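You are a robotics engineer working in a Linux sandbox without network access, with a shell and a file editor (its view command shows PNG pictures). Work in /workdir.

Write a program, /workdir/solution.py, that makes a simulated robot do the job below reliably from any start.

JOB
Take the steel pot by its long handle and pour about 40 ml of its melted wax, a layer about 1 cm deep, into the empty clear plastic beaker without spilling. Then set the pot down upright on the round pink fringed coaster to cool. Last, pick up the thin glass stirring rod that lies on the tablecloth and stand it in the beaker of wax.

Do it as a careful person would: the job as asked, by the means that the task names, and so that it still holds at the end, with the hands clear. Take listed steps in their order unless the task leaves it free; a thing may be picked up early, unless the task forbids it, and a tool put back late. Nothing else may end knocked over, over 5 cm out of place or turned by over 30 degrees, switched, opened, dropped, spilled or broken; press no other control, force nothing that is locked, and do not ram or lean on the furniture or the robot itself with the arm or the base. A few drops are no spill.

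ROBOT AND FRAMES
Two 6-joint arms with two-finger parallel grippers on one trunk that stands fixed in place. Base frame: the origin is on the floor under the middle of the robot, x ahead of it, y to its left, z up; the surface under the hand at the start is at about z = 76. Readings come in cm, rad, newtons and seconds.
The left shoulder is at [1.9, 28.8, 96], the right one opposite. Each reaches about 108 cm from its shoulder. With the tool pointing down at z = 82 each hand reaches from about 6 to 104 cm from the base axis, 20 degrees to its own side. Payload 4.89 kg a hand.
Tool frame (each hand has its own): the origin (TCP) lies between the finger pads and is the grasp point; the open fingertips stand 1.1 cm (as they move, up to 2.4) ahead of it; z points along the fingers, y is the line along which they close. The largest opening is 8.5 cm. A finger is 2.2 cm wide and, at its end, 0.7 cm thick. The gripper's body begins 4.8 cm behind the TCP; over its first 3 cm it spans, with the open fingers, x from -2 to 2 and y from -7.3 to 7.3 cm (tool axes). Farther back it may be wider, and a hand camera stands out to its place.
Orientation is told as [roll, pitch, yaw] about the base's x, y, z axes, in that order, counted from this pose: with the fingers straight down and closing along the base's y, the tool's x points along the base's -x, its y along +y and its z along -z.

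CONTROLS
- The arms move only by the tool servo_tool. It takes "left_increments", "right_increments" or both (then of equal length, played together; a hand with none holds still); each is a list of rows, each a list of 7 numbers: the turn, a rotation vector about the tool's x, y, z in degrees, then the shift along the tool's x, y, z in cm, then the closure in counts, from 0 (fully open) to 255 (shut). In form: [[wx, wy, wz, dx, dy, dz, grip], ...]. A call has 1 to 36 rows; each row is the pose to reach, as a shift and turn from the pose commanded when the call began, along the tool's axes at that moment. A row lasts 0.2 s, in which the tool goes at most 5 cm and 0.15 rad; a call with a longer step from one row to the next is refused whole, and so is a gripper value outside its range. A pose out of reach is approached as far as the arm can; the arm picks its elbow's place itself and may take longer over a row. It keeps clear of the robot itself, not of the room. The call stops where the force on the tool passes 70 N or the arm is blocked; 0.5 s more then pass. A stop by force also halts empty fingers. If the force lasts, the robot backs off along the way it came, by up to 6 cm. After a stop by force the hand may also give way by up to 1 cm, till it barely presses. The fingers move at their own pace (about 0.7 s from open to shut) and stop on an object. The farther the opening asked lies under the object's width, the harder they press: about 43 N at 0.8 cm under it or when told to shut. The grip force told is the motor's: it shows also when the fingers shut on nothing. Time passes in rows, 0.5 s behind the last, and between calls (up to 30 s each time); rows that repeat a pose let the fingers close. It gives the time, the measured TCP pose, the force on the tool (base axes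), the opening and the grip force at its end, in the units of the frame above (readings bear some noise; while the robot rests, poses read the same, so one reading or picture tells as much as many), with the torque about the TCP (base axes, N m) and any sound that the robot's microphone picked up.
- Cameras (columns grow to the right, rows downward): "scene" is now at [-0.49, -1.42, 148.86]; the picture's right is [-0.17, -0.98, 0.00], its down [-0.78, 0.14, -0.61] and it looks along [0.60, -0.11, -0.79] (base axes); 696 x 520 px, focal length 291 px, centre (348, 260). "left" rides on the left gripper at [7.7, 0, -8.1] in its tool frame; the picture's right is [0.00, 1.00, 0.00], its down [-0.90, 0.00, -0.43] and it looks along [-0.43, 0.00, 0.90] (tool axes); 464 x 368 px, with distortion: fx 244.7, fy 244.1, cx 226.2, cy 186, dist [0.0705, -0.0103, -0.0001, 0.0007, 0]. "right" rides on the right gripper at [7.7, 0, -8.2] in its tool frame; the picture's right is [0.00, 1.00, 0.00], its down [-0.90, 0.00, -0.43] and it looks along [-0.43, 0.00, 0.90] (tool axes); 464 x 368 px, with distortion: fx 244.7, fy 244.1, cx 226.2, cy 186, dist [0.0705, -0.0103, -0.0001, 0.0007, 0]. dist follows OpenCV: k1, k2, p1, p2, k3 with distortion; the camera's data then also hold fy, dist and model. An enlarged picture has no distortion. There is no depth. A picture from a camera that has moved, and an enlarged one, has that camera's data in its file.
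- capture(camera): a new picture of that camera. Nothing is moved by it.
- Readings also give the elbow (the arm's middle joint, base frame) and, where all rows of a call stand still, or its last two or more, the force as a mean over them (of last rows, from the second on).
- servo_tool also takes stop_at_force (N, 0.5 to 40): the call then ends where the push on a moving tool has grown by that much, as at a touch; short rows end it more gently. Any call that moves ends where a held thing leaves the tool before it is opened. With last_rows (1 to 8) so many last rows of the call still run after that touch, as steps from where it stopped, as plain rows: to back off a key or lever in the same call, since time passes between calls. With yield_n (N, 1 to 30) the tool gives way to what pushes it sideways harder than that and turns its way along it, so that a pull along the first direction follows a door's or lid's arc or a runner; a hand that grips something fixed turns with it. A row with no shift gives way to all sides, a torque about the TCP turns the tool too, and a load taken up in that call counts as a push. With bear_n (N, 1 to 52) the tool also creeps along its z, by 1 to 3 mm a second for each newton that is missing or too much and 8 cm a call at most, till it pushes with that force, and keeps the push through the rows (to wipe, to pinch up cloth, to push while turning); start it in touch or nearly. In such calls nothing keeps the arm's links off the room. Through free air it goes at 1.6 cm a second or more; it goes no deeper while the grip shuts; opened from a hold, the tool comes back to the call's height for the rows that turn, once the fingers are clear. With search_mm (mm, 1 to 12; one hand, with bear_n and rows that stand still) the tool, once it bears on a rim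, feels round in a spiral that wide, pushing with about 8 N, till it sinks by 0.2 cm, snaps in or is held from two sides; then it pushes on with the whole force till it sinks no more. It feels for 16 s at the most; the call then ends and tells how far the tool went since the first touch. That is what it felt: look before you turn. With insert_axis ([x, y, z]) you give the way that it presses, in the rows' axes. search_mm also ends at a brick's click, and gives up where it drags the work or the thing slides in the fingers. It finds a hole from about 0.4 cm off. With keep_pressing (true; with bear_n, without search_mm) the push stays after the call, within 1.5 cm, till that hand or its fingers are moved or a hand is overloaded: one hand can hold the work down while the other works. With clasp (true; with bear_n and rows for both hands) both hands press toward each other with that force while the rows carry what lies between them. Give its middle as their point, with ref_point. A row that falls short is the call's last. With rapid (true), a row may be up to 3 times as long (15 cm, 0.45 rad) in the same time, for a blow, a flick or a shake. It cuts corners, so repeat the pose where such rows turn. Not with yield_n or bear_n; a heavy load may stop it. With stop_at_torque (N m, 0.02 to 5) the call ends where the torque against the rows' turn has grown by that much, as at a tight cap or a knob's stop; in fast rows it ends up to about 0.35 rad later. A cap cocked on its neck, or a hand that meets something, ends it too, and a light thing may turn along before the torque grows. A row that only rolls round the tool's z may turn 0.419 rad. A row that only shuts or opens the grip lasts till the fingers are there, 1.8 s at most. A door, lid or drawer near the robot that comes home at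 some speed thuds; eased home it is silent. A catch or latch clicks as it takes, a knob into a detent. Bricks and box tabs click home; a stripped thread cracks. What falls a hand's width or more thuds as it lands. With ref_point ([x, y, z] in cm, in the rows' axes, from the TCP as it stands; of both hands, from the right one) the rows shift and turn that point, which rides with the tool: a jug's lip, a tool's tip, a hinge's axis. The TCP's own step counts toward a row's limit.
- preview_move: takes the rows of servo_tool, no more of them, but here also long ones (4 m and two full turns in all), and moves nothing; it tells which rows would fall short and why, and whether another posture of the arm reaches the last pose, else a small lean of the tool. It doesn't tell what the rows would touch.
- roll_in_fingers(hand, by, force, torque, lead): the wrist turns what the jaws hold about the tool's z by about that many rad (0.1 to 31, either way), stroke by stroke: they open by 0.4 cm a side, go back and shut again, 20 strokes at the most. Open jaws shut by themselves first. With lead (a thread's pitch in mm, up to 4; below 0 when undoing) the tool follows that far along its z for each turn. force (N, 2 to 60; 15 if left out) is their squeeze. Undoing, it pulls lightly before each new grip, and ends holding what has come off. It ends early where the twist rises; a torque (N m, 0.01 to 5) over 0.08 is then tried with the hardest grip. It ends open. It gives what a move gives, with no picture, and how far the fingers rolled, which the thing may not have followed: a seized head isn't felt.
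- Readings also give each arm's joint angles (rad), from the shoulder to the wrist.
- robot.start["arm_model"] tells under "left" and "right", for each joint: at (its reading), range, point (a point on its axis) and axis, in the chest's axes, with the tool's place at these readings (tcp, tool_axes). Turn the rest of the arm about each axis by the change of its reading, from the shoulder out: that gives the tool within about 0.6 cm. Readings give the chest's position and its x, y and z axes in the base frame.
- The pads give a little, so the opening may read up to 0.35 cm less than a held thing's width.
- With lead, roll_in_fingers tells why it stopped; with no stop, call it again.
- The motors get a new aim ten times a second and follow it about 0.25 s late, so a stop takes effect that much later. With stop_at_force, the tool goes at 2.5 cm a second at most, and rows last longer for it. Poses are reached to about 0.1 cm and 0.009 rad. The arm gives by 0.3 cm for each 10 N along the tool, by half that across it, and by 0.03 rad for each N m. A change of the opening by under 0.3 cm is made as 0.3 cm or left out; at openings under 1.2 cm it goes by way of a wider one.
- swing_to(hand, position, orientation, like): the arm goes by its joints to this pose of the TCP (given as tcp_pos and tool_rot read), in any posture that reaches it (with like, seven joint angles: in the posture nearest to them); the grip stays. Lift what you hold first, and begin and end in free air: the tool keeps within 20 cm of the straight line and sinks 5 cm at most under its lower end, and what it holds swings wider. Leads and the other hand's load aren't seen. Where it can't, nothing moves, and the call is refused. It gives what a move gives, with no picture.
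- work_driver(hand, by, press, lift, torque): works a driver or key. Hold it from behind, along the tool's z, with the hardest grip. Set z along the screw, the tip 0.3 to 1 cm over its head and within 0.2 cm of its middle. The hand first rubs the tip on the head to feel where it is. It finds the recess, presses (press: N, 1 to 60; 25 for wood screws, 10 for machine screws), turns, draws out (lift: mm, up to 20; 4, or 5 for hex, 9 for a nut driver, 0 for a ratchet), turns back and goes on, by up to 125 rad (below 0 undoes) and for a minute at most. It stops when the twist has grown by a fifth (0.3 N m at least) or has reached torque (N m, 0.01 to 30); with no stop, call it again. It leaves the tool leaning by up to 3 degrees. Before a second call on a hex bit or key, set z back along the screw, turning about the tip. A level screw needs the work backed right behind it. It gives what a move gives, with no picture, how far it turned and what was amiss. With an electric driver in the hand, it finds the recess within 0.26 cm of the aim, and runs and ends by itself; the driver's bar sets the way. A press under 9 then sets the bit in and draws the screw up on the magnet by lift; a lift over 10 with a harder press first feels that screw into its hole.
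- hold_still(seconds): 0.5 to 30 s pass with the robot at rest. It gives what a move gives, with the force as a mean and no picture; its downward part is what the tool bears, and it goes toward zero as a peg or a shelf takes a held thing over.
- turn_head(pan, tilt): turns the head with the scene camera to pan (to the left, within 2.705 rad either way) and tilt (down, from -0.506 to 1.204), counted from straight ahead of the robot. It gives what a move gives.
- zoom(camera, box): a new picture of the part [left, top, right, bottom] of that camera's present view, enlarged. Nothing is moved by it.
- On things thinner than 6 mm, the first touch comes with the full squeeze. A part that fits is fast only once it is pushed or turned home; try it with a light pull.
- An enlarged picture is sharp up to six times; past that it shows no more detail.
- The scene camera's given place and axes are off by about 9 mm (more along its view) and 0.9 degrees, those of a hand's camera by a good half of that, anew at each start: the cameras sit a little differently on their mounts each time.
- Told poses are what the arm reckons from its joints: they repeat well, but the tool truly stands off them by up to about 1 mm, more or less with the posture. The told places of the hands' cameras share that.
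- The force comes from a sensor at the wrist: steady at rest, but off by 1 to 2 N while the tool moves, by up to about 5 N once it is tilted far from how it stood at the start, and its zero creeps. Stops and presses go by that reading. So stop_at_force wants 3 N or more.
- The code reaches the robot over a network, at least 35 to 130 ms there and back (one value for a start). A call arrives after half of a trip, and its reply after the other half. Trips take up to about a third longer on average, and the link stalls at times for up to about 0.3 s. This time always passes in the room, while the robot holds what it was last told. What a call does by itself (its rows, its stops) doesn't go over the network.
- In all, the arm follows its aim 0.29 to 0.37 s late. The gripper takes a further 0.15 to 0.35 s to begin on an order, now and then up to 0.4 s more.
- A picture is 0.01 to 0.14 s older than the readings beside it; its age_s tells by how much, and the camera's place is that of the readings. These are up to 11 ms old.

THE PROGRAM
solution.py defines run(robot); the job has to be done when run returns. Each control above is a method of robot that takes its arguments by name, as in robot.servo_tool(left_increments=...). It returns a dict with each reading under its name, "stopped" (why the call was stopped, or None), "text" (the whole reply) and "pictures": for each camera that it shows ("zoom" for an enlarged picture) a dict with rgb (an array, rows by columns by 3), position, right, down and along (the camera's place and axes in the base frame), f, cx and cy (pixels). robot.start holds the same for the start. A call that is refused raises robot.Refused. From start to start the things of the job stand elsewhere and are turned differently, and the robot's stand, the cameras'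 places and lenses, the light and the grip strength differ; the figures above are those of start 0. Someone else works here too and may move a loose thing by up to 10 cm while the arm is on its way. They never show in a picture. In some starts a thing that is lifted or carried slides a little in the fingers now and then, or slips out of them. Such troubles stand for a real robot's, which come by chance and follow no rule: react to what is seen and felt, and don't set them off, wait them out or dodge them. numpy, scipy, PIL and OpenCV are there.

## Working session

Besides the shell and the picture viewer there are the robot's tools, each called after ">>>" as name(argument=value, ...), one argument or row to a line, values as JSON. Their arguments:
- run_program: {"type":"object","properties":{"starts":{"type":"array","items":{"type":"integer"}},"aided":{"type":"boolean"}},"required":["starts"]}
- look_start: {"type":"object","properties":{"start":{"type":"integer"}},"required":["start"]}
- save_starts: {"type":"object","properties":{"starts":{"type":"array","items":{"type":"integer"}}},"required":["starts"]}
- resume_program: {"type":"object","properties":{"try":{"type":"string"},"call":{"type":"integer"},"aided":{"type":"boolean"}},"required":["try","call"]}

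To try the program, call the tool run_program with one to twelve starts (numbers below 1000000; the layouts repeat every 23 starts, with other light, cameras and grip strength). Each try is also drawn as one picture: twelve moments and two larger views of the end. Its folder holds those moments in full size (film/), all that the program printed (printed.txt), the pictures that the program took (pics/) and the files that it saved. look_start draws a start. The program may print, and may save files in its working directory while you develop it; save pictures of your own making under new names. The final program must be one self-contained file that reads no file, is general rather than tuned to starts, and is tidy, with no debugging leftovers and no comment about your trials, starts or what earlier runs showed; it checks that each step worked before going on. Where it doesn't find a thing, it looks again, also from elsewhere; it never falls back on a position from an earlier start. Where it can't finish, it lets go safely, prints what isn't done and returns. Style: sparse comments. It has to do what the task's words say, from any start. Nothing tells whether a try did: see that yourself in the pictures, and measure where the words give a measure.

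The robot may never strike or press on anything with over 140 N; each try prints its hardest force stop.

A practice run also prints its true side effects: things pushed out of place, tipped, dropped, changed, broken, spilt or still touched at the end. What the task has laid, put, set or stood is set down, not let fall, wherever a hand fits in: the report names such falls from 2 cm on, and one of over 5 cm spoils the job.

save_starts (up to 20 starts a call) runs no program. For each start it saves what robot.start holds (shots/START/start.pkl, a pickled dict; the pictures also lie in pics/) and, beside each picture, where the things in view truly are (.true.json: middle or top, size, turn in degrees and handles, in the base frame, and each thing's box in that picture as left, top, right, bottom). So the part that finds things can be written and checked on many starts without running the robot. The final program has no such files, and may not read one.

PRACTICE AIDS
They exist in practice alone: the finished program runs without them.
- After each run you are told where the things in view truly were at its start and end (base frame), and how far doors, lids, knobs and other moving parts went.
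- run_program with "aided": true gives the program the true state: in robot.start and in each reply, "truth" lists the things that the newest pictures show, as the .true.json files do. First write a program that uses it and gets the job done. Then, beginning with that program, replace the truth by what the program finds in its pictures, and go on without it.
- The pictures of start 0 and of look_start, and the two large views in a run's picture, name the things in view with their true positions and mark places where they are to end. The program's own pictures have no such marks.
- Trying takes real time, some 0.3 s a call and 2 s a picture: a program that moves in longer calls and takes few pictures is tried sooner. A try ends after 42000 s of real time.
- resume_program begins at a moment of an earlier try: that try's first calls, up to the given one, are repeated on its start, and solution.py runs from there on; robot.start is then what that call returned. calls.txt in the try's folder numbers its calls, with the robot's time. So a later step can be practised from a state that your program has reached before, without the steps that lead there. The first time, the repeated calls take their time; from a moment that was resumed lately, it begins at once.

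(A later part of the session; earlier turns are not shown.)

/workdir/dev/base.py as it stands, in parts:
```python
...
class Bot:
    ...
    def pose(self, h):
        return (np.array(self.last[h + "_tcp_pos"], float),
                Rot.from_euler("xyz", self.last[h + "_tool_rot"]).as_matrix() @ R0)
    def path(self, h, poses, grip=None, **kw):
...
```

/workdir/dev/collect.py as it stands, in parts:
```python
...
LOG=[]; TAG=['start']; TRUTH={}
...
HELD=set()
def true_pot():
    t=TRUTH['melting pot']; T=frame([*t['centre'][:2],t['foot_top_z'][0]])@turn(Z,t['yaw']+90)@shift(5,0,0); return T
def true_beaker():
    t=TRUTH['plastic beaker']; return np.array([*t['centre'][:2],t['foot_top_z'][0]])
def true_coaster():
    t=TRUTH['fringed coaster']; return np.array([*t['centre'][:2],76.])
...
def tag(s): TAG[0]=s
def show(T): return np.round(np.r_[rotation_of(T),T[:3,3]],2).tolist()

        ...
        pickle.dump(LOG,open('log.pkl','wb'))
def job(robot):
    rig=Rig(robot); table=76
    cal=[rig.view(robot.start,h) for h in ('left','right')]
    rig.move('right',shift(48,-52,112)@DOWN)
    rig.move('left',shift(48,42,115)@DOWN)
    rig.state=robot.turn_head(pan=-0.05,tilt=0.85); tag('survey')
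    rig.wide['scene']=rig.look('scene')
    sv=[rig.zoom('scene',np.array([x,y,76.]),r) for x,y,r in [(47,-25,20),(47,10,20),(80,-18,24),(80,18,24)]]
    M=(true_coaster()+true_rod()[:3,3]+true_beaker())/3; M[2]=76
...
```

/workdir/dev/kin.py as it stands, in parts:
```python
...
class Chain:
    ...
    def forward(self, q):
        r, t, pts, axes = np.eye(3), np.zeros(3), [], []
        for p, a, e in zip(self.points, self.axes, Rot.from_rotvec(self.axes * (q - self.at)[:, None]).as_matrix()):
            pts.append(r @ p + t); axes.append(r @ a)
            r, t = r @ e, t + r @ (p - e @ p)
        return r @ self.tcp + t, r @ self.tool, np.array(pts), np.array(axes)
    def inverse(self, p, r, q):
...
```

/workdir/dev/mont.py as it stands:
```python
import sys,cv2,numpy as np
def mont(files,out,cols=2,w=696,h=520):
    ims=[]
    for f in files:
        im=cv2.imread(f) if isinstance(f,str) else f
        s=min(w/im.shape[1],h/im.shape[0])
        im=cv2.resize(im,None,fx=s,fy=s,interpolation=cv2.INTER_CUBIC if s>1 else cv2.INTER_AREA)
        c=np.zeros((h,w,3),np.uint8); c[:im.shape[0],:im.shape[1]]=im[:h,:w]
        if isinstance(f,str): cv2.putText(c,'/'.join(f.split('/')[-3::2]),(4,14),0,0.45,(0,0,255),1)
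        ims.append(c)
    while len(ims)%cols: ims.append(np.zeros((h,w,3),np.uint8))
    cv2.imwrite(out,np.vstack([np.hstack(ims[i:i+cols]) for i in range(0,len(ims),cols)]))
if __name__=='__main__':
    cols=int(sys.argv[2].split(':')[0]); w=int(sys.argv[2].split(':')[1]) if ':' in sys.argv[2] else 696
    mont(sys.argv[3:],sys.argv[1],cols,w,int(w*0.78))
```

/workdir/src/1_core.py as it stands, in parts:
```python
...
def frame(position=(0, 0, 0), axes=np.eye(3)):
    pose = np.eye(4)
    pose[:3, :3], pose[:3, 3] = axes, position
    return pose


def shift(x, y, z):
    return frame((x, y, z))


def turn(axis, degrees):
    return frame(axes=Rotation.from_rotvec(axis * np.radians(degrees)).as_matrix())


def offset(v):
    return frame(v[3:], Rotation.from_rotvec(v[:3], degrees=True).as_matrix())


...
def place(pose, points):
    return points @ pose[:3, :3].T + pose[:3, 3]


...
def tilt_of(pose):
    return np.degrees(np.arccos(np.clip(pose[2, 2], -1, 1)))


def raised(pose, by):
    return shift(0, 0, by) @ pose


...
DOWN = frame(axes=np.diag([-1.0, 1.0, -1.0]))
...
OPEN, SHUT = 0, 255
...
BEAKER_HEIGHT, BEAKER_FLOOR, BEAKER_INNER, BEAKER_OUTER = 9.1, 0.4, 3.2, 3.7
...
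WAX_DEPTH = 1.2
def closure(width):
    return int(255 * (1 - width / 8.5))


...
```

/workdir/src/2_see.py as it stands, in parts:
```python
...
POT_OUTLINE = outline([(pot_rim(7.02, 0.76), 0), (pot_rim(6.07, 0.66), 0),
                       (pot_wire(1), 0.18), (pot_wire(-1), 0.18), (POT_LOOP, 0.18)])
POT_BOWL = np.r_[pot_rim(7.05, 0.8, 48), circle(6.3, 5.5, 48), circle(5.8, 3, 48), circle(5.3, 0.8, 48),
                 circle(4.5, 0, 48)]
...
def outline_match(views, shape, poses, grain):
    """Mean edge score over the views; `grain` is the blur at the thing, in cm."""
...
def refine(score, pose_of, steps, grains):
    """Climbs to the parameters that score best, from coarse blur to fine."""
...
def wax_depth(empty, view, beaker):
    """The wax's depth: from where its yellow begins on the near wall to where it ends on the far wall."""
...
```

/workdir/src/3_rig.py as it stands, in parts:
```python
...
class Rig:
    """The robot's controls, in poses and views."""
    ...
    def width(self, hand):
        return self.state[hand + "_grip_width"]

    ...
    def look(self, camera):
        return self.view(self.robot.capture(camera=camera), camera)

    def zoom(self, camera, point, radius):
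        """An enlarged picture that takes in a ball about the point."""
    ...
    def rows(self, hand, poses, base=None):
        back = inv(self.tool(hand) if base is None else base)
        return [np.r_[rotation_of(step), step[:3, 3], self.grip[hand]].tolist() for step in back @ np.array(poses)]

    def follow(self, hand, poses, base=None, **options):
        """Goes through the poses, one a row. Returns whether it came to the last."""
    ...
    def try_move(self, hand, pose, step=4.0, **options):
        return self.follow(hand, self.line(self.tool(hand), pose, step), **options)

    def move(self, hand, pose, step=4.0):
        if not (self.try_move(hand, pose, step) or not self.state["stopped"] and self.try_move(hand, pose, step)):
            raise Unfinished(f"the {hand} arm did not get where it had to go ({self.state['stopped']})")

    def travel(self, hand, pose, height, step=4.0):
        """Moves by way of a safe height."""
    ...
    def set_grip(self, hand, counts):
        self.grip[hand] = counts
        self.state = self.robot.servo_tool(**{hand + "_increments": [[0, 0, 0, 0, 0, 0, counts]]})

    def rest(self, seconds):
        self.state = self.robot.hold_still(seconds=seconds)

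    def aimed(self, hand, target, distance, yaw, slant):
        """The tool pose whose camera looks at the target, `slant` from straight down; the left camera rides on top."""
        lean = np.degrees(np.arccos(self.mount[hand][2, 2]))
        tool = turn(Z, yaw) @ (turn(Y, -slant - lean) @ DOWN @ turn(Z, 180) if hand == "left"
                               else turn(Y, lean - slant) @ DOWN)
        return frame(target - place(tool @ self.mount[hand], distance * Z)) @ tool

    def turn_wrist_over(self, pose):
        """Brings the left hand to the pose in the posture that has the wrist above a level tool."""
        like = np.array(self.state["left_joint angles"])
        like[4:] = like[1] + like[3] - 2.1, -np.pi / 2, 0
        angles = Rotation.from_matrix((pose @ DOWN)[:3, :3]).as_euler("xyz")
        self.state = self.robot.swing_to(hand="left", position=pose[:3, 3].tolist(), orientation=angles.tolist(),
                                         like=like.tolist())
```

View /workdir/view/m.png

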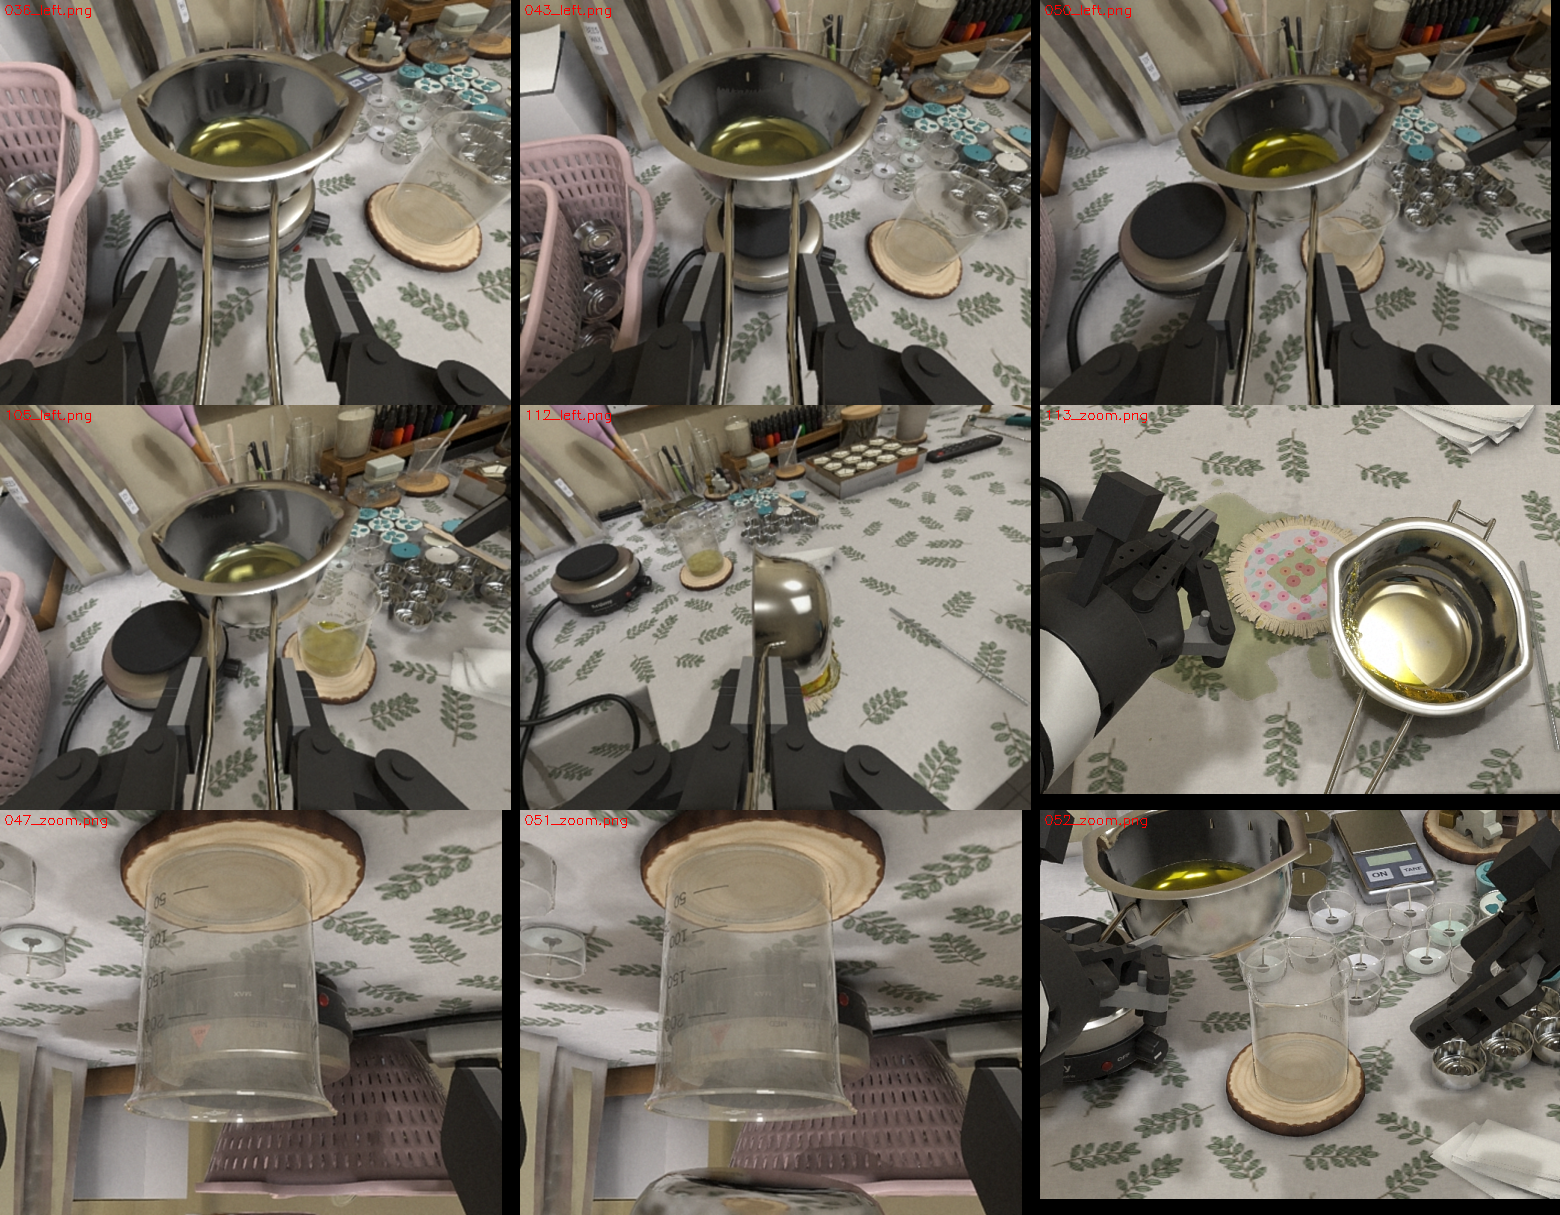

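```bash
cd /workdir; cat dev/kin.py; python3 - <<'E'
import json,pickle,numpy as np
t=json.load(open('shots/0/pics/000_scene.true.json'))
for x in (t if isinstance(t,list) else t['things']): print({k:v for k,v in x.items() if k not in('box',)})
s=pickle.load(open('shots/0/start.pkl','rb'))
print(json.dumps(s['arm_model'])[:2500])
E
```

```text
import numpy as np
from scipy.spatial.transform import Rotation as Rot
class Chain:
    def __init__(self, start, hand):
        m = start["arm_model"][hand]
        chest, axes = np.array(start["chest position"]), np.array(start["chest axes"]).T
        self.at, self.range = np.array(m["at"]), np.array(m["range"])
        self.points = chest + np.array(m["point"]) @ axes.T
        self.axes = np.array(m["axis"]) @ axes.T
        self.tcp, self.tool = chest + axes @ m["tcp"], axes @ np.array(m["tool_axes"]).T
    def forward(self, q):
        r, t, pts, axes = np.eye(3), np.zeros(3), [], []
        for p, a, e in zip(self.points, self.axes, Rot.from_rotvec(self.axes * (q - self.at)[:, None]).as_matrix()):
            pts.append(r @ p + t); axes.append(r @ a)
            r, t = r @ e, t + r @ (p - e @ p)
        return r @ self.tcp + t, r @ self.tool, np.array(pts), np.array(axes)
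    def inverse(self, p, r, q):
        q = np.array(q, float)
        for _ in range(80):
            p1, r1, pts, axes = self.forward(q)
            e = np.r_[(p - p1) / 30, Rot.from_matrix(r @ r1.T).as_rotvec()]
            if np.abs(e).max() < 1e-3:
                return q
            j = np.vstack([np.cross(axes, p1 - pts).T / 30, axes.T])
            d = j.T @ np.linalg.solve(j @ j.T + 1e-3 * np.eye(6), e)
            q = np.clip(q + d * min(1, 0.3 / np.abs(d).max()), *self.range.T)
{'name': 'melting pot', 'centre': [78.2, 12.4, 86.4], 'size': [12.4, 28.9, 6.5], 'yaw': -109.0, 'tilt': 0, 'foot_top_z': [83.2, 89.7], 'handles': [[70.1, 15.2, 89.1]]}
{'name': 'plastic beaker', 'centre': [76.8, -5.5, 81.6], 'size': [7.3, 7.1, 9.1], 'yaw': -132.0, 'tilt': 0, 'foot_top_z': [77.1, 86.2]}
{'name': 'fringed coaster', 'centre': [52.3, -2.5, 76.2], 'size': [11.4, 11.4, 0.4], 'yaw': 61.0, 'tilt': 0, 'foot_top_z': [76.0, 76.4]}
{'name': 'glass stirring rod', 'centre': [43.0, -23.0, 76.2], 'size': [0.5, 0.5, 16.0], 'yaw': -90.0, 'tilt': 90, 'foot_top_z': [76.0, 76.5]}
{'name': 'wax beaker', 'top': [76.8, -5.5, 77.5], 'size': [4.6, 4.6], 'yaw': -132.0}
{'name': 'power strip switch', 'centre': [61.9, 26.2, 79.0], 'handles': [[61.9, 26.2, 79.3]], 'moves': 'turns', 'axis': [1.0, 0.0, 0.0], 'pivot': [61.9, 26.3, 78.8], 'now': 12.0, 'shut_open': [-12.0, 12.0]}
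{'name': 'hot plate plug', 'centre': [70.0, 26.3, 79.0], 'size': [3.2, 3.3, 3.6], 'yaw': -90.0, 'tilt': 0, 'foot_top_z': [77.2, 80.8]}
{'name': 'empty tealight tin', 'centre': [77.5, 30.6, 86.8], 'size': [3.8, 3.8, 1.4], 'yaw': -93.0, 'tilt': 37, 'foot_top_z': [84.6, 88.9]}
{'name': 'power strip', 'centre': [66.3, 26.3, 77.4], 'size': [5.2, 14.0, 2.8], 'yaw': -90.0, 'tilt': 0, 'foot_top_z': [76.0, 78.8]}
{'name': 'hot plate cord', 'centre': [63.8, 20.7, 74.9], 'corners': [[84.2, 17.9, 77.8], [80.9, 22.7, 76.8], [54.1, 25.3, 68.4], [57.1, 12.6, 73.3]], 'top_z': 80.3}
{'name': 'paper tissue', 'centre': [68.1, -21.4, 76.7], 'corners': [[72.3, -18.3, 76.3], [68.1, -16.4, 76.6], [64.2, -24.8, 76.9], [67.8, -26.7, 76.0]], 'top_z': 78.1, 'own_corners': [[68.5, -16.4, 76.6], [68.1, -16.4, 76.6], [68.1, -16.4, 76.7], [68.5, -16.5, 76.7]], 'lies_open': 0.29}
{'name': 'paper tissue', 'centre': [67.4, -20.2, 76.5], 'corners': [[72.1, -18.1, 76.1], [68.4, -15.4, 76.2], [62.9, -22.7, 76.6], [66.1, -25.4, 76.0]], 'top_z': 77.9, 'own_corners': [[68.8, -15.4, 76.2], [68.4, -15.4, 76.2], [68.4, -15.4, 76.3], [68.8, -15.5, 76.4]], 'lies_open': 0.28}
{'name': 'empty tealight tin', 'centre': [80.1, 29.5, 87.2], 'size': [3.8, 3.8, 1.4], 'yaw': -80.0, 'tilt': 153, 'foot_top_z': [85.7, 88.7]}
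{'name': 'paper tissue', 'centre': [67.3, -18.7, 76.2], 'corners': [[72.3, -17.4, 76.1], [69.1, -14.1, 76.1], [62.4, -20.5, 76.0], [65.2, -23.7, 76.1]], 'top_z': 77.3, 'own_corners': [[69.5, -14.2, 76.0], [69.1, -14.1, 76.1], [69.0, -14.1, 76.1], [69.4, -14.3, 76.2]], 'lies_open': 0.29}
{'name': 'empty tealight tin', 'centre': [75.0, 34.6, 85.5], 'size': [3.8, 3.8, 1.4], 'yaw': -90.0, 'tilt': 14, 'foot_top_z': [84.4, 86.7]}
{'name': 'empty tealight tin', 'centre': [74.9, 37.8, 87.0], 'size': [3.8, 3.8, 1.4], 'yaw': -107.0, 'tilt': 155, 'foot_top_z': [85.5, 88.6]}
{"left": {"at": [0.29845, 0.13701, 0.0, 1.51146, 1.64916, 1.57062, 0.29828], "range": [[-2.96706, 2.96706], [-1.65806, 1.95477], [0.0, 0.0], [0.03491, 2.86234], [-1.15192, 4.76475], [-2.96706, 2.96706], [-3.05433, 3.05433]], "point": [[6.0, 42.0, 0.0], [1.94, 28.81, 0.0], [1.94, 28.81, 0.0], [11.35, 39.62, 42.1], [48.7, 28.13, 39.05], [44.96, 15.99, 39.05], [54.53, 13.05, 29.06]], "axis": [[0.0, 0.0, -1.0], [0.2941, 0.9558, 0.0], [0.0, 0.0, 0.0], [0.2941, 0.9558, 0.0], [-0.2941, -0.9558, 0.0], [0.9558, -0.2941, 0.0005], [-0.0004, 0.0004, 1.0]], "slides": [false, false, false, false, false, false, false], "tcp": [54.53, 13.04, 14.86], "tool_axes": [[-1.0, 0.0001, -0.0004], [0.0001, 1.0, -0.0004], [0.0004, -0.0004, -1.0]]}, "right": {"at": [0.01117, 0.10385, 0.0, 1.48894, 1.59191, 1.57184, 0.0103], "range": [[-2.96706, 2.96706], [-1.65806, 1.95477], [0.0, 0.0], [0.03491, 2.86234], [-1.15192, 4.76475], [-2.96706, 2.96706], [-3.05433, 3.05433]], "point": [[6.0, -42.0, 0.0], [5.85, -28.2, 0.0], [5.85, -28.2, 0.0], [10.4, -41.25, 42.27], [49.59, -40.81, 41.41], [49.44, -28.11, 41.41], [59.44, -28.01, 31.4]], "axis": [[0.0, 0.0, 1.0], [-0.0112, 0.9999, 0.0], [0.0, 0.0, 0.0], [-0.0112, 0.9999, 0.0], [0.0112, -0.9999, 0.0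], [-0.9999, -0.0112, 0.0008], [-0.0008, -0.0011, -1.0]], "slides": [false, false, false, false, false, false, false], "tcp": [59.43, -28.03, 17.2], "tool_axes": [[-1.0, -0.0008, 0.0008], [-0.0008, 1.0, -0.0011], [-0.0008, -0.0011, -1.0]]}}
```

```bash
cd /workdir; ls shots/0 shots/0/pics; python3 - <<'E'
import json,numpy as np
for s in range(23):
    T={}
    for c in ('scene','left','right'):
        t=json.load(open(f'shots/{s}/pics/000_{c}.true.json'))
        for x in (t if isinstance(t,list) else t['things']): T[x['name']]=x
    print(s,*[(n[:6],T[n]['centre'][:2],T[n]['yaw']) for n in ('melting pot','plastic beaker','fringed coaster','glass stirring rod') if n in T])
E
python3 dev/mont.py view/m.png 2:760 runs/009_start1/pics/008_zoom.png runs/009_start1/pics/009_zoom.png runs/009_start1/pics/006_zoom.png runs/009_start1/pics/007_zoom.png
```

```text
shots/0:
pics
start.pkl

shots/0/pics:
000_left.json
000_left.png
000_left.true.json
000_right.json
000_right.png
000_right.true.json
000_scene.json
000_scene.png
000_scene.true.json
0 ('meltin', [78.2, 12.4], -109.0) ('plasti', [76.8, -5.5], -132.0) ('fringe', [52.3, -2.5], 61.0) ('glass ', [43.0, -23.0], -90.0)
1 ('meltin', [83.2, 17.4], -109.0) ('plasti', [81.8, -0.5], -132.0) ('fringe', [55.6, -1.1], -50.0) ('glass ', [48.0, -18.0], -90.0)
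2 ('meltin', [82.3, 16.1], -90.0) ('plasti', [81.8, -0.5], -132.0) ('fringe', [57.0, -3.2], 155.0) ('glass ', [48.0, -18.0], -90.0)
3 ('meltin', [78.2, 22.4], -109.0) ('plasti', [76.8, 4.5], -132.0) ('fringe', [42.8, 15.2], -174.0) ('glass ', [43.0, -13.0], -90.0)
4 ('meltin', [78.2, 12.4], -109.0) ('plasti', [76.8, -5.5], -132.0) ('fringe', [53.4, -2.4], -114.0) ('glass ', [43.0, -23.0], -90.0)
5 ('meltin', [83.2, 17.4], -109.0) ('plasti', [81.8, -0.5], -132.0) ('fringe', [53.6, -10.4], -6.0) ('glass ', [48.0, -18.0], -90.0)
6 ('meltin', [88.2, 12.4], -109.0) ('plasti', [86.8, -5.5], -132.0) ('fringe', [60.7, 4.4], -7.0) ('glass ', [53.0, -23.0], -90.0)
7 ('meltin', [82.5, 15.6], -91.0) ('plasti', [81.8, -0.5], -132.0) ('fringe', [63.8, 6.6], 61.0) ('glass ', [48.0, -18.0], -90.0)
8 ('meltin', [83.2, 17.4], -109.0) ('plasti', [81.8, -0.5], -132.0) ('fringe', [64.8, 1.1], -31.0) ('glass ', [48.0, -18.0], -90.0)
9 ('meltin', [78.2, 12.4], -109.0) ('plasti', [76.8, -5.5], -132.0) ('fringe', [57.3, -1.4], 87.0) ('glass ', [43.0, -23.0], -90.0)
10 ('meltin', [82.2, 16.2], -90.0) ('plasti', [81.8, -0.5], -132.0) ('fringe', [62.0, -2.2], -60.0) ('glass ', [48.0, -18.0], -90.0)
11 ('meltin', [78.2, 17.4], -109.0) ('plasti', [76.8, -0.5], -132.0) ('fringe', [37.7, 1.8], -6.0) ('glass ', [43.0, -18.0], -90.0)
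12 ('meltin', [88.2, 22.4], -109.0) ('plasti', [86.8, 4.5], -132.0) ('fringe', [57.3, -3.9], 138.0) ('glass ', [53.0, -13.0], -90.0)
13 ('meltin', [78.2, 17.4], -109.0) ('plasti', [76.8, -0.5], -132.0) ('fringe', [52.0, -0.3], -37.0) ('glass ', [43.0, -18.0], -90.0)
14 ('meltin', [83.2, 22.4], -109.0) ('plasti', [81.8, 4.5], -132.0) ('fringe', [63.6, 2.5], 68.0) ('glass ', [48.0, -13.0], -90.0)
15 ('meltin', [88.2, 17.4], -109.0) ('plasti', [86.8, -0.5], -132.0) ('fringe', [59.7, 1.7], 37.0) ('glass ', [53.0, -18.0], -90.0)
16 ('meltin', [78.2, 17.4], -109.0) ('plasti', [76.8, -0.5], -132.0) ('fringe', [50.1, -6.5], -4.0) ('glass ', [43.0, -18.0], -90.0)
17 ('meltin', [83.2, 17.4], -109.0) ('plasti', [81.8, -0.5], -132.0) ('fringe', [62.1, 9.7], -3.0) ('glass ', [48.0, -18.0], -90.0)
18 ('meltin', [83.2, 17.4], -109.0) ('plasti', [81.8, -0.5], -132.0) ('fringe', [53.2, 7.2], 149.0) ('glass ', [48.0, -18.0], -90.0)
19 ('meltin', [83.2, 12.4], -109.0) ('plasti', [81.8, -5.5], -132.0) ('fringe', [48.0, -11.3], -75.0) ('glass ', [48.0, -23.0], -90.0)
20 ('meltin', [83.2, 17.4], -109.0) ('plasti', [81.8, -0.5], -132.0) ('fringe', [59.9, -4.3], -131.0) ('glass ', [48.0, -18.0], -90.0)
21 ('meltin', [78.2, 17.4], -109.0) ('plasti', [76.8, -0.5], -132.0) ('fringe', [54.5, -4.8], -19.0) ('glass ', [43.0, -18.0], -90.0)
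22 ('meltin', [83.2, 22.4], -109.0) ('plasti', [81.8, 4.5], -132.0) ('fringe', [64.0, 13.3], -67.0) ('glass ', [48.0, -13.0], -90.0)
```

View /workdir/view/m.png

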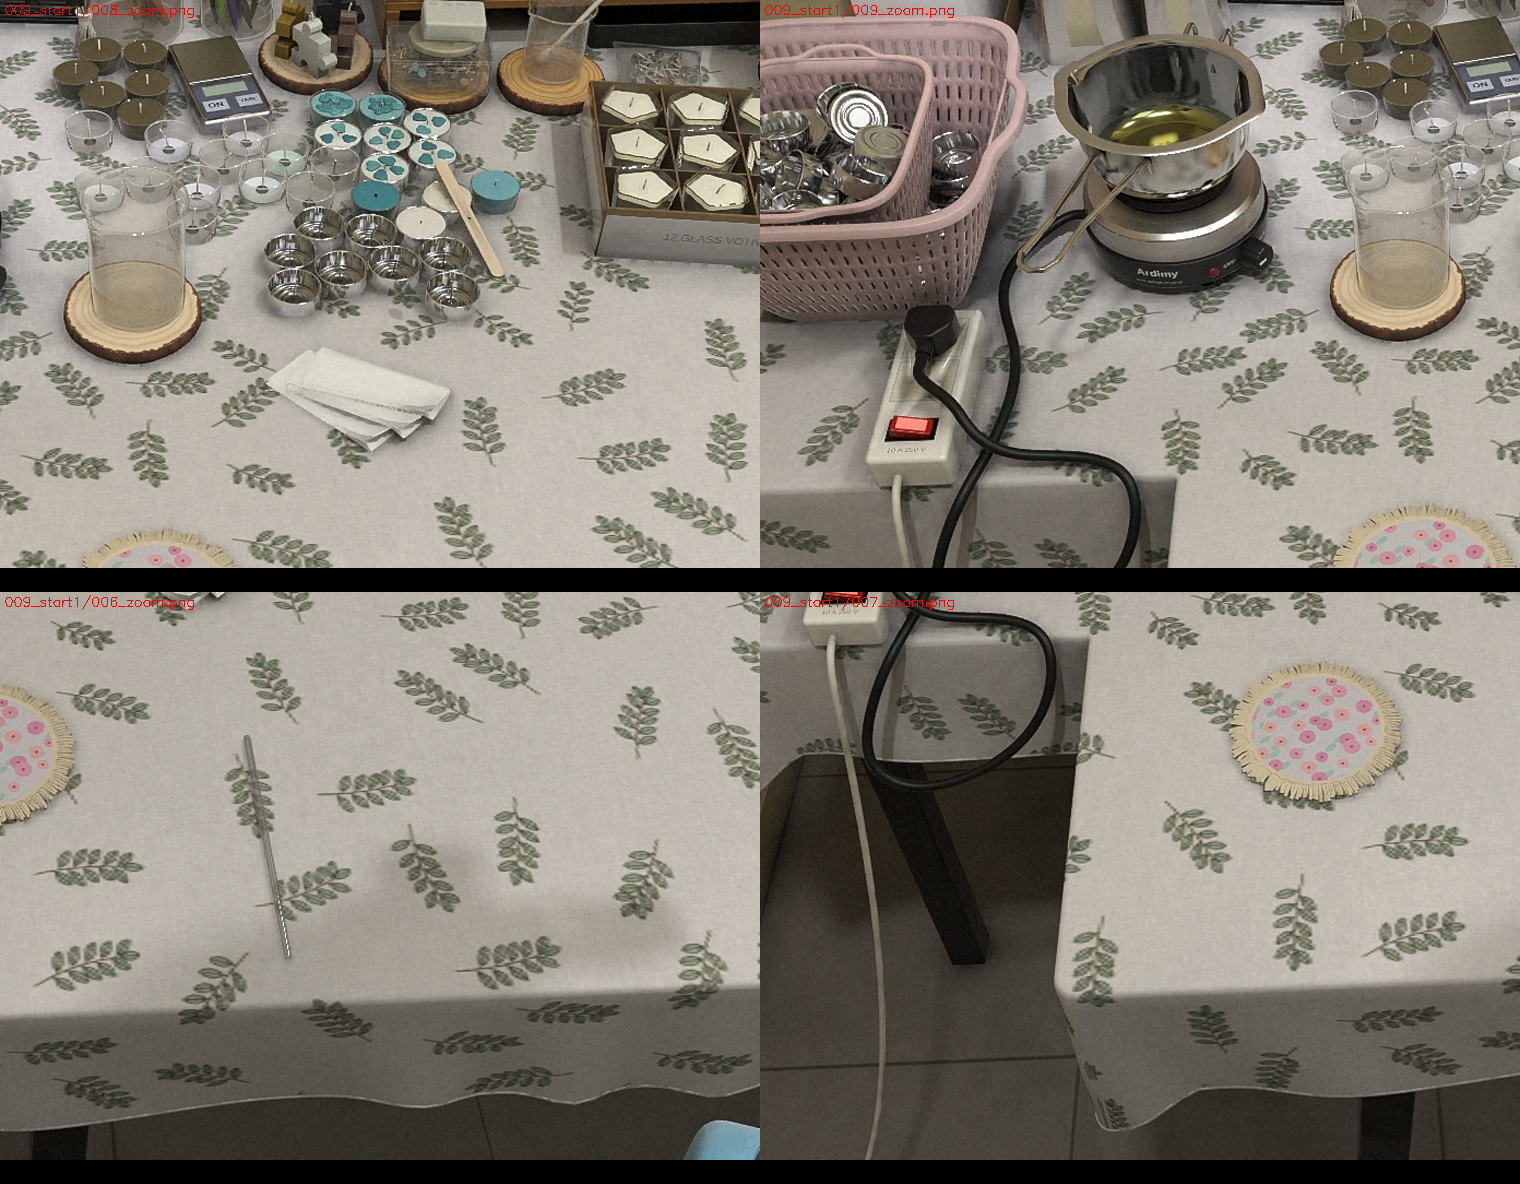

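```bash
cd /workdir; cat > dev/k2.py <<'E'
import sys,pickle; sys.path.insert(0,'dev')
exec(open('src/1_core.py').read())
from kin import Chain
np.set_printoptions(precision=2,suppress=True,linewidth=160)
s=pickle.load(open('shots/0/start.pkl','rb')); ch=Chain(s,'right')
LEVEL=frame(axes=np.array([[0,0,1.],[1,0,0],[0,1,0]]))   # z forward, x left, y up
def G(psi): return shift(-14,0,5.87)@turn(Z,psi)@LEVEL@shift(0,0,-.5)
pot=shift(83,11,83.2)@turn(Z,-19)
for j5 in (-1.57,1.57):
  for j4 in (-0.5,0.5,2.5,3.5):
    for j6 in (-1.57,1.57):
        T=pot@G(55); q=ch.inverse(T[:3,3],T[:3,:3],[0.5,0.5,0,1.5,j4,j5,j6])
        if q is not None: print(j4,j5,j6,q,ch.forward(q)[2][4:,2])
E
python3 dev/k2.py
```

```text
-0.5 -1.57 -1.57 [ 0.56  0.81  0.    1.49  0.73 -1.5  -1.57] [99.08 99.08 89.07]
0.5 -1.57 -1.57 [ 0.56  0.81  0.    1.49  0.73 -1.5  -1.57] [99.08 99.08 89.07]
0.5 -1.57 1.57 [ 0.56  0.81  0.    1.49  0.73 -1.5  -1.57] [99.09 99.1  89.08]
2.5 -1.57 -1.57 [ 0.56  0.81  0.    1.49  0.73 -1.5  -1.57] [99.07 99.08 89.07]
2.5 -1.57 1.57 [ 0.56  0.81  0.    1.49  0.73 -1.5  -1.57] [99.08 99.08 89.07]
3.5 -1.57 -1.57 [ 0.56  0.81  0.    1.49  0.73 -1.5  -1.57] [99.07 99.08 89.07]
3.5 -1.57 1.57 [0.56 1.17 0.   1.41 4.16 1.5  1.57] [79.08 79.07 89.08]
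0.5 1.57 -1.57 [ 0.56  0.81  0.    1.49  0.73 -1.5  -1.57] [99.08 99.08 89.07]
0.5 1.57 1.57 [0.56 1.17 0.   1.41 4.16 1.5  1.57] [79.08 79.07 89.08]
2.5 1.57 -1.57 [0.56 1.17 0.   1.41 4.16 1.5  1.57] [79.07 79.07 89.08]
2.5 1.57 1.57 [0.56 1.17 0.   1.41 4.16 1.5  1.57] [79.09 79.08 89.09]
3.5 1.57 -1.57 [0.56 1.18 0.   1.41 4.16 1.5  1.57] [79.07 79.07 89.07]
3.5 1.57 1.57 [0.56 1.17 0.   1.41 4.16 1.5  1.57] [79.09 79.08 89.09]
```

```bash
cd /workdir; python3 - <<'E'
import re
s=open('src/3_rig.py').read()
a=s.index('    def aimed(')
s=s[:a]+'''    def aimed(self, hand, target, distance, yaw, slant):
        """The tool pose whose camera looks at the target, `slant` from straight down."""
        tool = turn(Z, yaw) @ turn(Y, np.degrees(np.arccos(self.mount[hand][2, 2])) - slant) @ DOWN
        return frame(target - place(tool @ self.mount[hand], distance * Z)) @ tool

    def swing(self, hand, pose, wrist):
        """Goes to the pose by the joints, in the posture whose wrist angles lie nearest to the given ones."""
        like = np.array(self.state[hand + "_joint angles"])
        like[4:] = np.array(wrist) + [like[1] + like[3], 0, 0]
        angles = Rotation.from_matrix((pose @ DOWN)[:3, :3]).as_euler("xyz")
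        self.state = self.robot.swing_to(hand=hand, position=pose[:3, 3].tolist(), orientation=angles.tolist(),
                                         like=like.tolist())


'''
open('src/3_rig.py','w').write(s)
c=open('dev/collect.py').read()
open('dev/logger.py','w').write(c[:c.index('def job(robot):')])
E
cat > dev/flat.py <<'E'
LEVEL=frame(axes=np.array([[0,0,1.],[1,0,0],[0,1,0]]))
def grasp(psi): return shift(-14,0,5.87)@turn(Z,psi)@LEVEL@shift(0,0,-.5)
def job(robot):
    rig=Rig(robot); table=76; G=grasp(55)
    rig.fix={'left': np.array([-0.0, 0.44, -0.25, 0.21, -0.35, 0.84]), 'right': np.array([-0.03, -0.32, -0.03, 0.2, 0.09, 0.02]), 'scene': np.array([0.31, -0.21, -0.29, 0.33, -0.55, -0.37])}
    LOG.append(dict(tag='fix',fix=rig.fix,table=table))
    rig.state=robot.turn_head(pan=-0.05,tilt=0.85); tag('survey')
    pot=true_pot(); B=true_beaker()
    rig.move('left',rig.aimed('left',place(pot,np.array([-8,0,6.])),34,-70,35))
    rig.wide['scene']=rig.look('scene'); pot=true_pot()
    rig.swing('right',raised(pot@G@shift(0,0,-18),12),(-1.57,-1.57,-1.57)); print(rig.state['right_joint angles'])
    rig.grip['right']=closure(4.5)
    rig.move('right',pot@G@shift(0,0,-8)); tag('pre'); rig.look('left'); rig.look('right'); pot=true_pot()
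    rig.move('right',pot@G@shift(0,0,-8))
    print(rig.try_move('right',pot@G,1.0,stop_at_force=5)); tag('at'); rig.look('left'); rig.look('right')
    rig.set_grip('right',SHUT); HELD.add('melting pot'); held=inv(G)
    def track(tg,cams=('left',)):
        nonlocal held
        tag(tg); T=rig.tool('right')@held
        vs=[rig.look('left')] if 'left' in cams else []
        vs.append(rig.zoom('scene',place(T,np.array([-5,0,3.])),14))
        if 'right' in cams: rig.look('right')
        piv=shift(-14,0,5.87)
        T,sc=refine(lambda pose, grain: outline_match(vs, POT_OUTLINE, pose, grain),lambda v: T@piv@offset(v)@inv(piv), np.array([3,3,4,1,1,.4]), (0.25, 0.12, 0.06))
        held=inv(rig.tool('right'))@T
        tr=TRUTH['melting pot']; print(tg,rig.state['time_s'],'held',show(inv(piv)@G@held@piv),round(sc,2),'err',np.round(place(rig.tool('right')@inv(G),np.array([-5,0,3.25]))-tr['centre'],1),round(tilt_of(T),1),tr['tilt'],rig.width('right'),rig.state['right_wrist_force'],rig.state['right_ft_torque'])
    track('shut',('left','right'))
    rig.move('right',raised(pot@G,2),0.5); track('lift')
    rig.move('right',raised(pot@G,7),1); track('up')
    B=true_beaker()
    rig.travel('left',rig.aimed('left',B+3*Z,28,-50,60),108)
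    LIP=np.array([0,6.3,6.3]); yaw=-10
    def pouring(a):
        T=turn(Z,yaw)@turn(X,-a); lip=B+place(turn(Z,yaw),-0.6*Y)
        T=frame(lip-place(T,LIP))@T; P=place(T,POT_BOWL)
        gap=np.maximum(norm((P-B)[:,:2],axis=1)-BEAKER_OUTER,0)
        need=np.where(gap<1.3,B[2]+BEAKER_HEIGHT+np.sqrt(np.maximum(1.69-gap**2,0)),table+5)
        return raised(T,(need-P[:,2]).max())@inv(held)
    p0=pouring(0); p0[2,3]=max(p0[2,3],rig.tool('right')[2,3])
    rig.move('right',p0,1.5); track('over',()); B=true_beaker()
    rig.move('right',pouring(0),1)
    rig.follow('right',[pouring(a) for a in np.arange(2,31,2)]); track('tilt30',('left','right')); tag('empty')
    empty=rig.zoom('left',B+2*Z,5); rig.zoom('scene',B+4*Z,7); a=30; depth=0; k=0
    while a<85 and depth<WAX_DEPTH-0.08:
        da=3.0 if a<39 else 1.5 if depth==0 else np.clip((WAX_DEPTH-depth)/0.13*0.5,0.4,1.0)
        rig.follow('right',[pouring(a+da*i/3) for i in (1,2,3)]); a+=da; rig.rest(0.5); tag(f'level {a:.1f}')
        depth=wax_depth(empty,rig.zoom('left',B+2*Z,5),B); print(f'({a:.1f} {depth:.2f})',end=' '); k+=1
        if depth>0: rig.zoom('scene',B+4*Z,7)
        if k%5==0: print(); track('pour',())
    rig.follow('right',[pouring(a-i) for i in (3,6,9,12)]); rig.rest(3); tag('final')
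    print('final',wax_depth(empty,rig.zoom('left',B+2*Z,5),B)); rig.zoom('left',B+5*Z,8); rig.zoom('scene',B+4*Z,7)
    rig.follow('right',[pouring(x) for x in np.arange(a-15,-1,-3)]); track('back',())
    C=true_coaster()
    rig.travel('left',rig.aimed('left',C,45,-70,40),110); tag('coaster'); rig.zoom('scene',C,18); C=true_coaster()
    yaw=-10; goal=frame(C+0.4*Z)@turn(Z,yaw)
    rig.move('right',raised(goal,13)@inv(held),2); track('above')
    def leaning(goal,a):
        e=turn(Z,55)@shift(4.5,0,0); return goal@e@turn(Y,a)@inv(e)
    for c in [(37.7,1.8),(42.8,15.2),(48,-11.3),(53.2,7.2),(64,13.3),(50,-6.5),(40,-12),(60,-20)]:
        for lean in (8,15):
            ok=[]
            for y in range(-60,61,15):
                g=leaning(frame([*c,76.4])@turn(Z,y),lean)
                r=robot.preview_move(right_increments=rig.rows('right',[raised(g,h)@inv(held) for h in (13,6,-0.5)]+[g@inv(held)@shift(0,0,-5)]))
                if 'fall short' not in r['text']: ok.append(y)
            print(c,lean,ok)
    C=true_coaster(); goal=leaning(frame(C+0.4*Z)@turn(Z,yaw),10)
    rig.move('right',raised(goal,4)@inv(held),1.5); track('above4')
    for h in (1.0,0.4,0.2,0,-0.2,-0.4):
        rig.move('right',raised(goal,h)@inv(held),0.8); rig.rest(1)
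        print(h,rig.state['right_wrist_force'],rig.state['right_ft_torque'])
    rig.move('right',goal@inv(held),0.8); track('down',('left','right'))
    for w in (1.5,2.5,3.5,4.5):
        rig.set_grip('right',closure(w)); track(f'open {w}')
    rig.move('right',rig.tool('right')@shift(0,0,-7),1); tag('placed'); rig.look('left'); rig.look('right')
    print(TRUTH['melting pot'],C, true_pot()[:3,3])
E
cat src/1_core.py src/2_see.py src/3_rig.py dev/logger.py dev/flat.py > solution.py; python3 -c "import solution"
```

```text
(no output)
```

>>> run_program(
  starts=[1],
  aided=true,
)

```text
start 1: the program crashed; ended at 31 s after 25 calls; force stops 1, the hardest at 79 N; side effects: melting pot is still touched; picture: runs/010_start1/film.png
truly, at the start (base frame, cm): melting pot middle [83.2, 17.4, 86.4], turned -109.0 degrees; plastic beaker middle [81.8, -0.5, 81.6], turned -132.0 degrees; fringed coaster middle [55.6, -1.1, 76.2], turned -50.0 degrees; glass stirring rod middle [48.0, -18.0, 76.2], turned -90.0 degrees; wax beaker top [81.8, -0.5, 77.5], turned -132.0 degrees; power strip switch middle [66.9, 31.2, 79.0], turned to 12.0 degrees (shut -12.0, open 12.0); empty tealight tin middle [82.5, 35.6, 86.8], turned -93.0 degrees; hot plate plug middle [75.0, 31.3, 79.0], turned -90.0 degrees; empty tealight tin middle [81.3, 35.2, 84.7], turned -74.0 degrees; empty tealight tin middle [85.1, 34.5, 87.2], turned -80.0 degrees; empty tealight tin middle [80.3, 37.2, 84.0], turned -91.0 degrees; power strip middle [71.3, 31.3, 77.4], turned -90.0 degrees; empty tealight tin middle [80.0, 39.6, 85.5], turned -90.0 degrees; hot plate cord middle [68.8, 25.7, 74.9]; empty tealight tin middle [79.9, 42.8, 87.0], turned -107.0 degrees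; empty tealight tin middle [87.9, 36.5, 87.8], turned -76.0 degrees
truly, at the end (base frame, cm): melting pot middle [82.1, 14.3, 92.1], turned -110.0 degrees; plastic beaker middle [81.8, -0.5, 81.6], turned -132.0 degrees; fringed coaster middle [55.6, -1.1, 76.2], turned -50.0 degrees; glass stirring rod middle [48.0, -18.0, 76.2], turned -90.0 degrees; heat dial middle [83.6, 9.9, 78.2], turned to 0.0 degrees (shut 0.0, open 180.0); hot plate plug middle [75.0, 31.3, 79.0], turned -90.0 degrees; wood slice coaster middle [81.4, -0.1, 76.5], turned -50.0 degrees; hot plate middle [88.0, 16.0, 79.6], turned -90.0 degrees; hot plate cord middle [68.8, 25.7, 74.9]; power strip switch middle [66.9, 31.2, 79.0], turned to 12.0 degrees (shut -12.0, open 12.0); empty tealight tin middle [81.3, 35.2, 84.7], turned -73.0 degrees; power strip middle [71.3, 31.3, 77.4], turned -90.0 degrees; empty tealight tin middle [85.1, 34.5, 87.2], turned -80.0 degrees; empty tealight tin middle [82.5, 35.6, 86.8], turned -93.0 degrees; empty tealight tin middle [80.3, 37.2, 84.0], turned -91.0 degrees; empty tealight tin middle [84.8, 36.4, 84.5], turned -89.0 degrees
truly, parts that move: power strip switch turns from -12 (shut) to 12 (open) degrees: 12 at the start, 12 to 12 on the way, 12 at the end; heat dial turns from 0 (shut) to 180 (open) degrees: 0 at the start, 0 to 0 on the way, 0 at the end
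[0.559, 0.424, 0.0, 1.801, 0.66, -1.496, -1.571]
True
shut 18.4 held [0.44, -3.94, 0.58, -0.18, 0.12, 0.03] 0.5 err [-0.  -0.1 -0.7] 3.8 4 0.44 [1.3, 1.2, 0.9] [-0.04, 0.38, -0.11]
lift 21.0 held [0.34, -3.09, -0.26, -0.24, 0.26, 0.32] 0.46 err [ 0.  -0.  -0.6] 3.4 4 0.44 [1.4, 1.1, -2.4] [0.09, 0.22, -0.14]
up 23.8 held [0.87, -3.76, 0.81, -0.24, 0.09, 0.07] 0.49 err [-0.1 -0.  -0.6] 4.1 4 0.44 [0.9, 1.1, -2.0] [0.07, 0.26, -0.15]
Traceback (most recent call last):
  File "solution.py", line 459, in run
    try: job(robot)
         ~~~^^^^^^^
  File "solution.py", line 501, in job
    rig.move('right',p0,1.5); track('over',()); B=true_beaker()
    ~~~~~~~~^^^^^^^^^^^^^^^^
  File "solution.py", line 396, in move
    raise Unfinished(f"the {hand} arm did not get where it had to go ({self.state['stopped']})")
<run_path>.Unfinished: the right arm did not get where it had to go (stopped in row 7 (right hand): the force on the tool passed its limit at 79 N (the readings are from after the stop) (hand on the other arm); the commanded pose is now the measured one)
```

```bash
cd /workdir/runs/010_start1; ls pics/*.png film; python3 /workdir/dev/mont.py /workdir/view/m.png 3:520 $(ls pics/*.png | sed -n '5,14p') film/$(ls film | tail -1) film/$(ls film | tail -3 | head -1)
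```

```text
pics/000_left.png
pics/000_right.png
pics/000_scene.png
pics/003_scene.png
pics/007_left.png
pics/008_right.png
pics/012_left.png
pics/013_right.png
pics/015_left.png
pics/016_zoom.png
pics/017_right.png
pics/019_left.png
pics/020_zoom.png
pics/023_left.png
pics/024_zoom.png

film:
00_0s.png
01_5s.png
02_5s.png
03_11s.png
04_11s.png
05_16s.png
06_16s.png
07_24s.png
08_24s.png
09_29s.png
10_29s.png
11_31s.png
```

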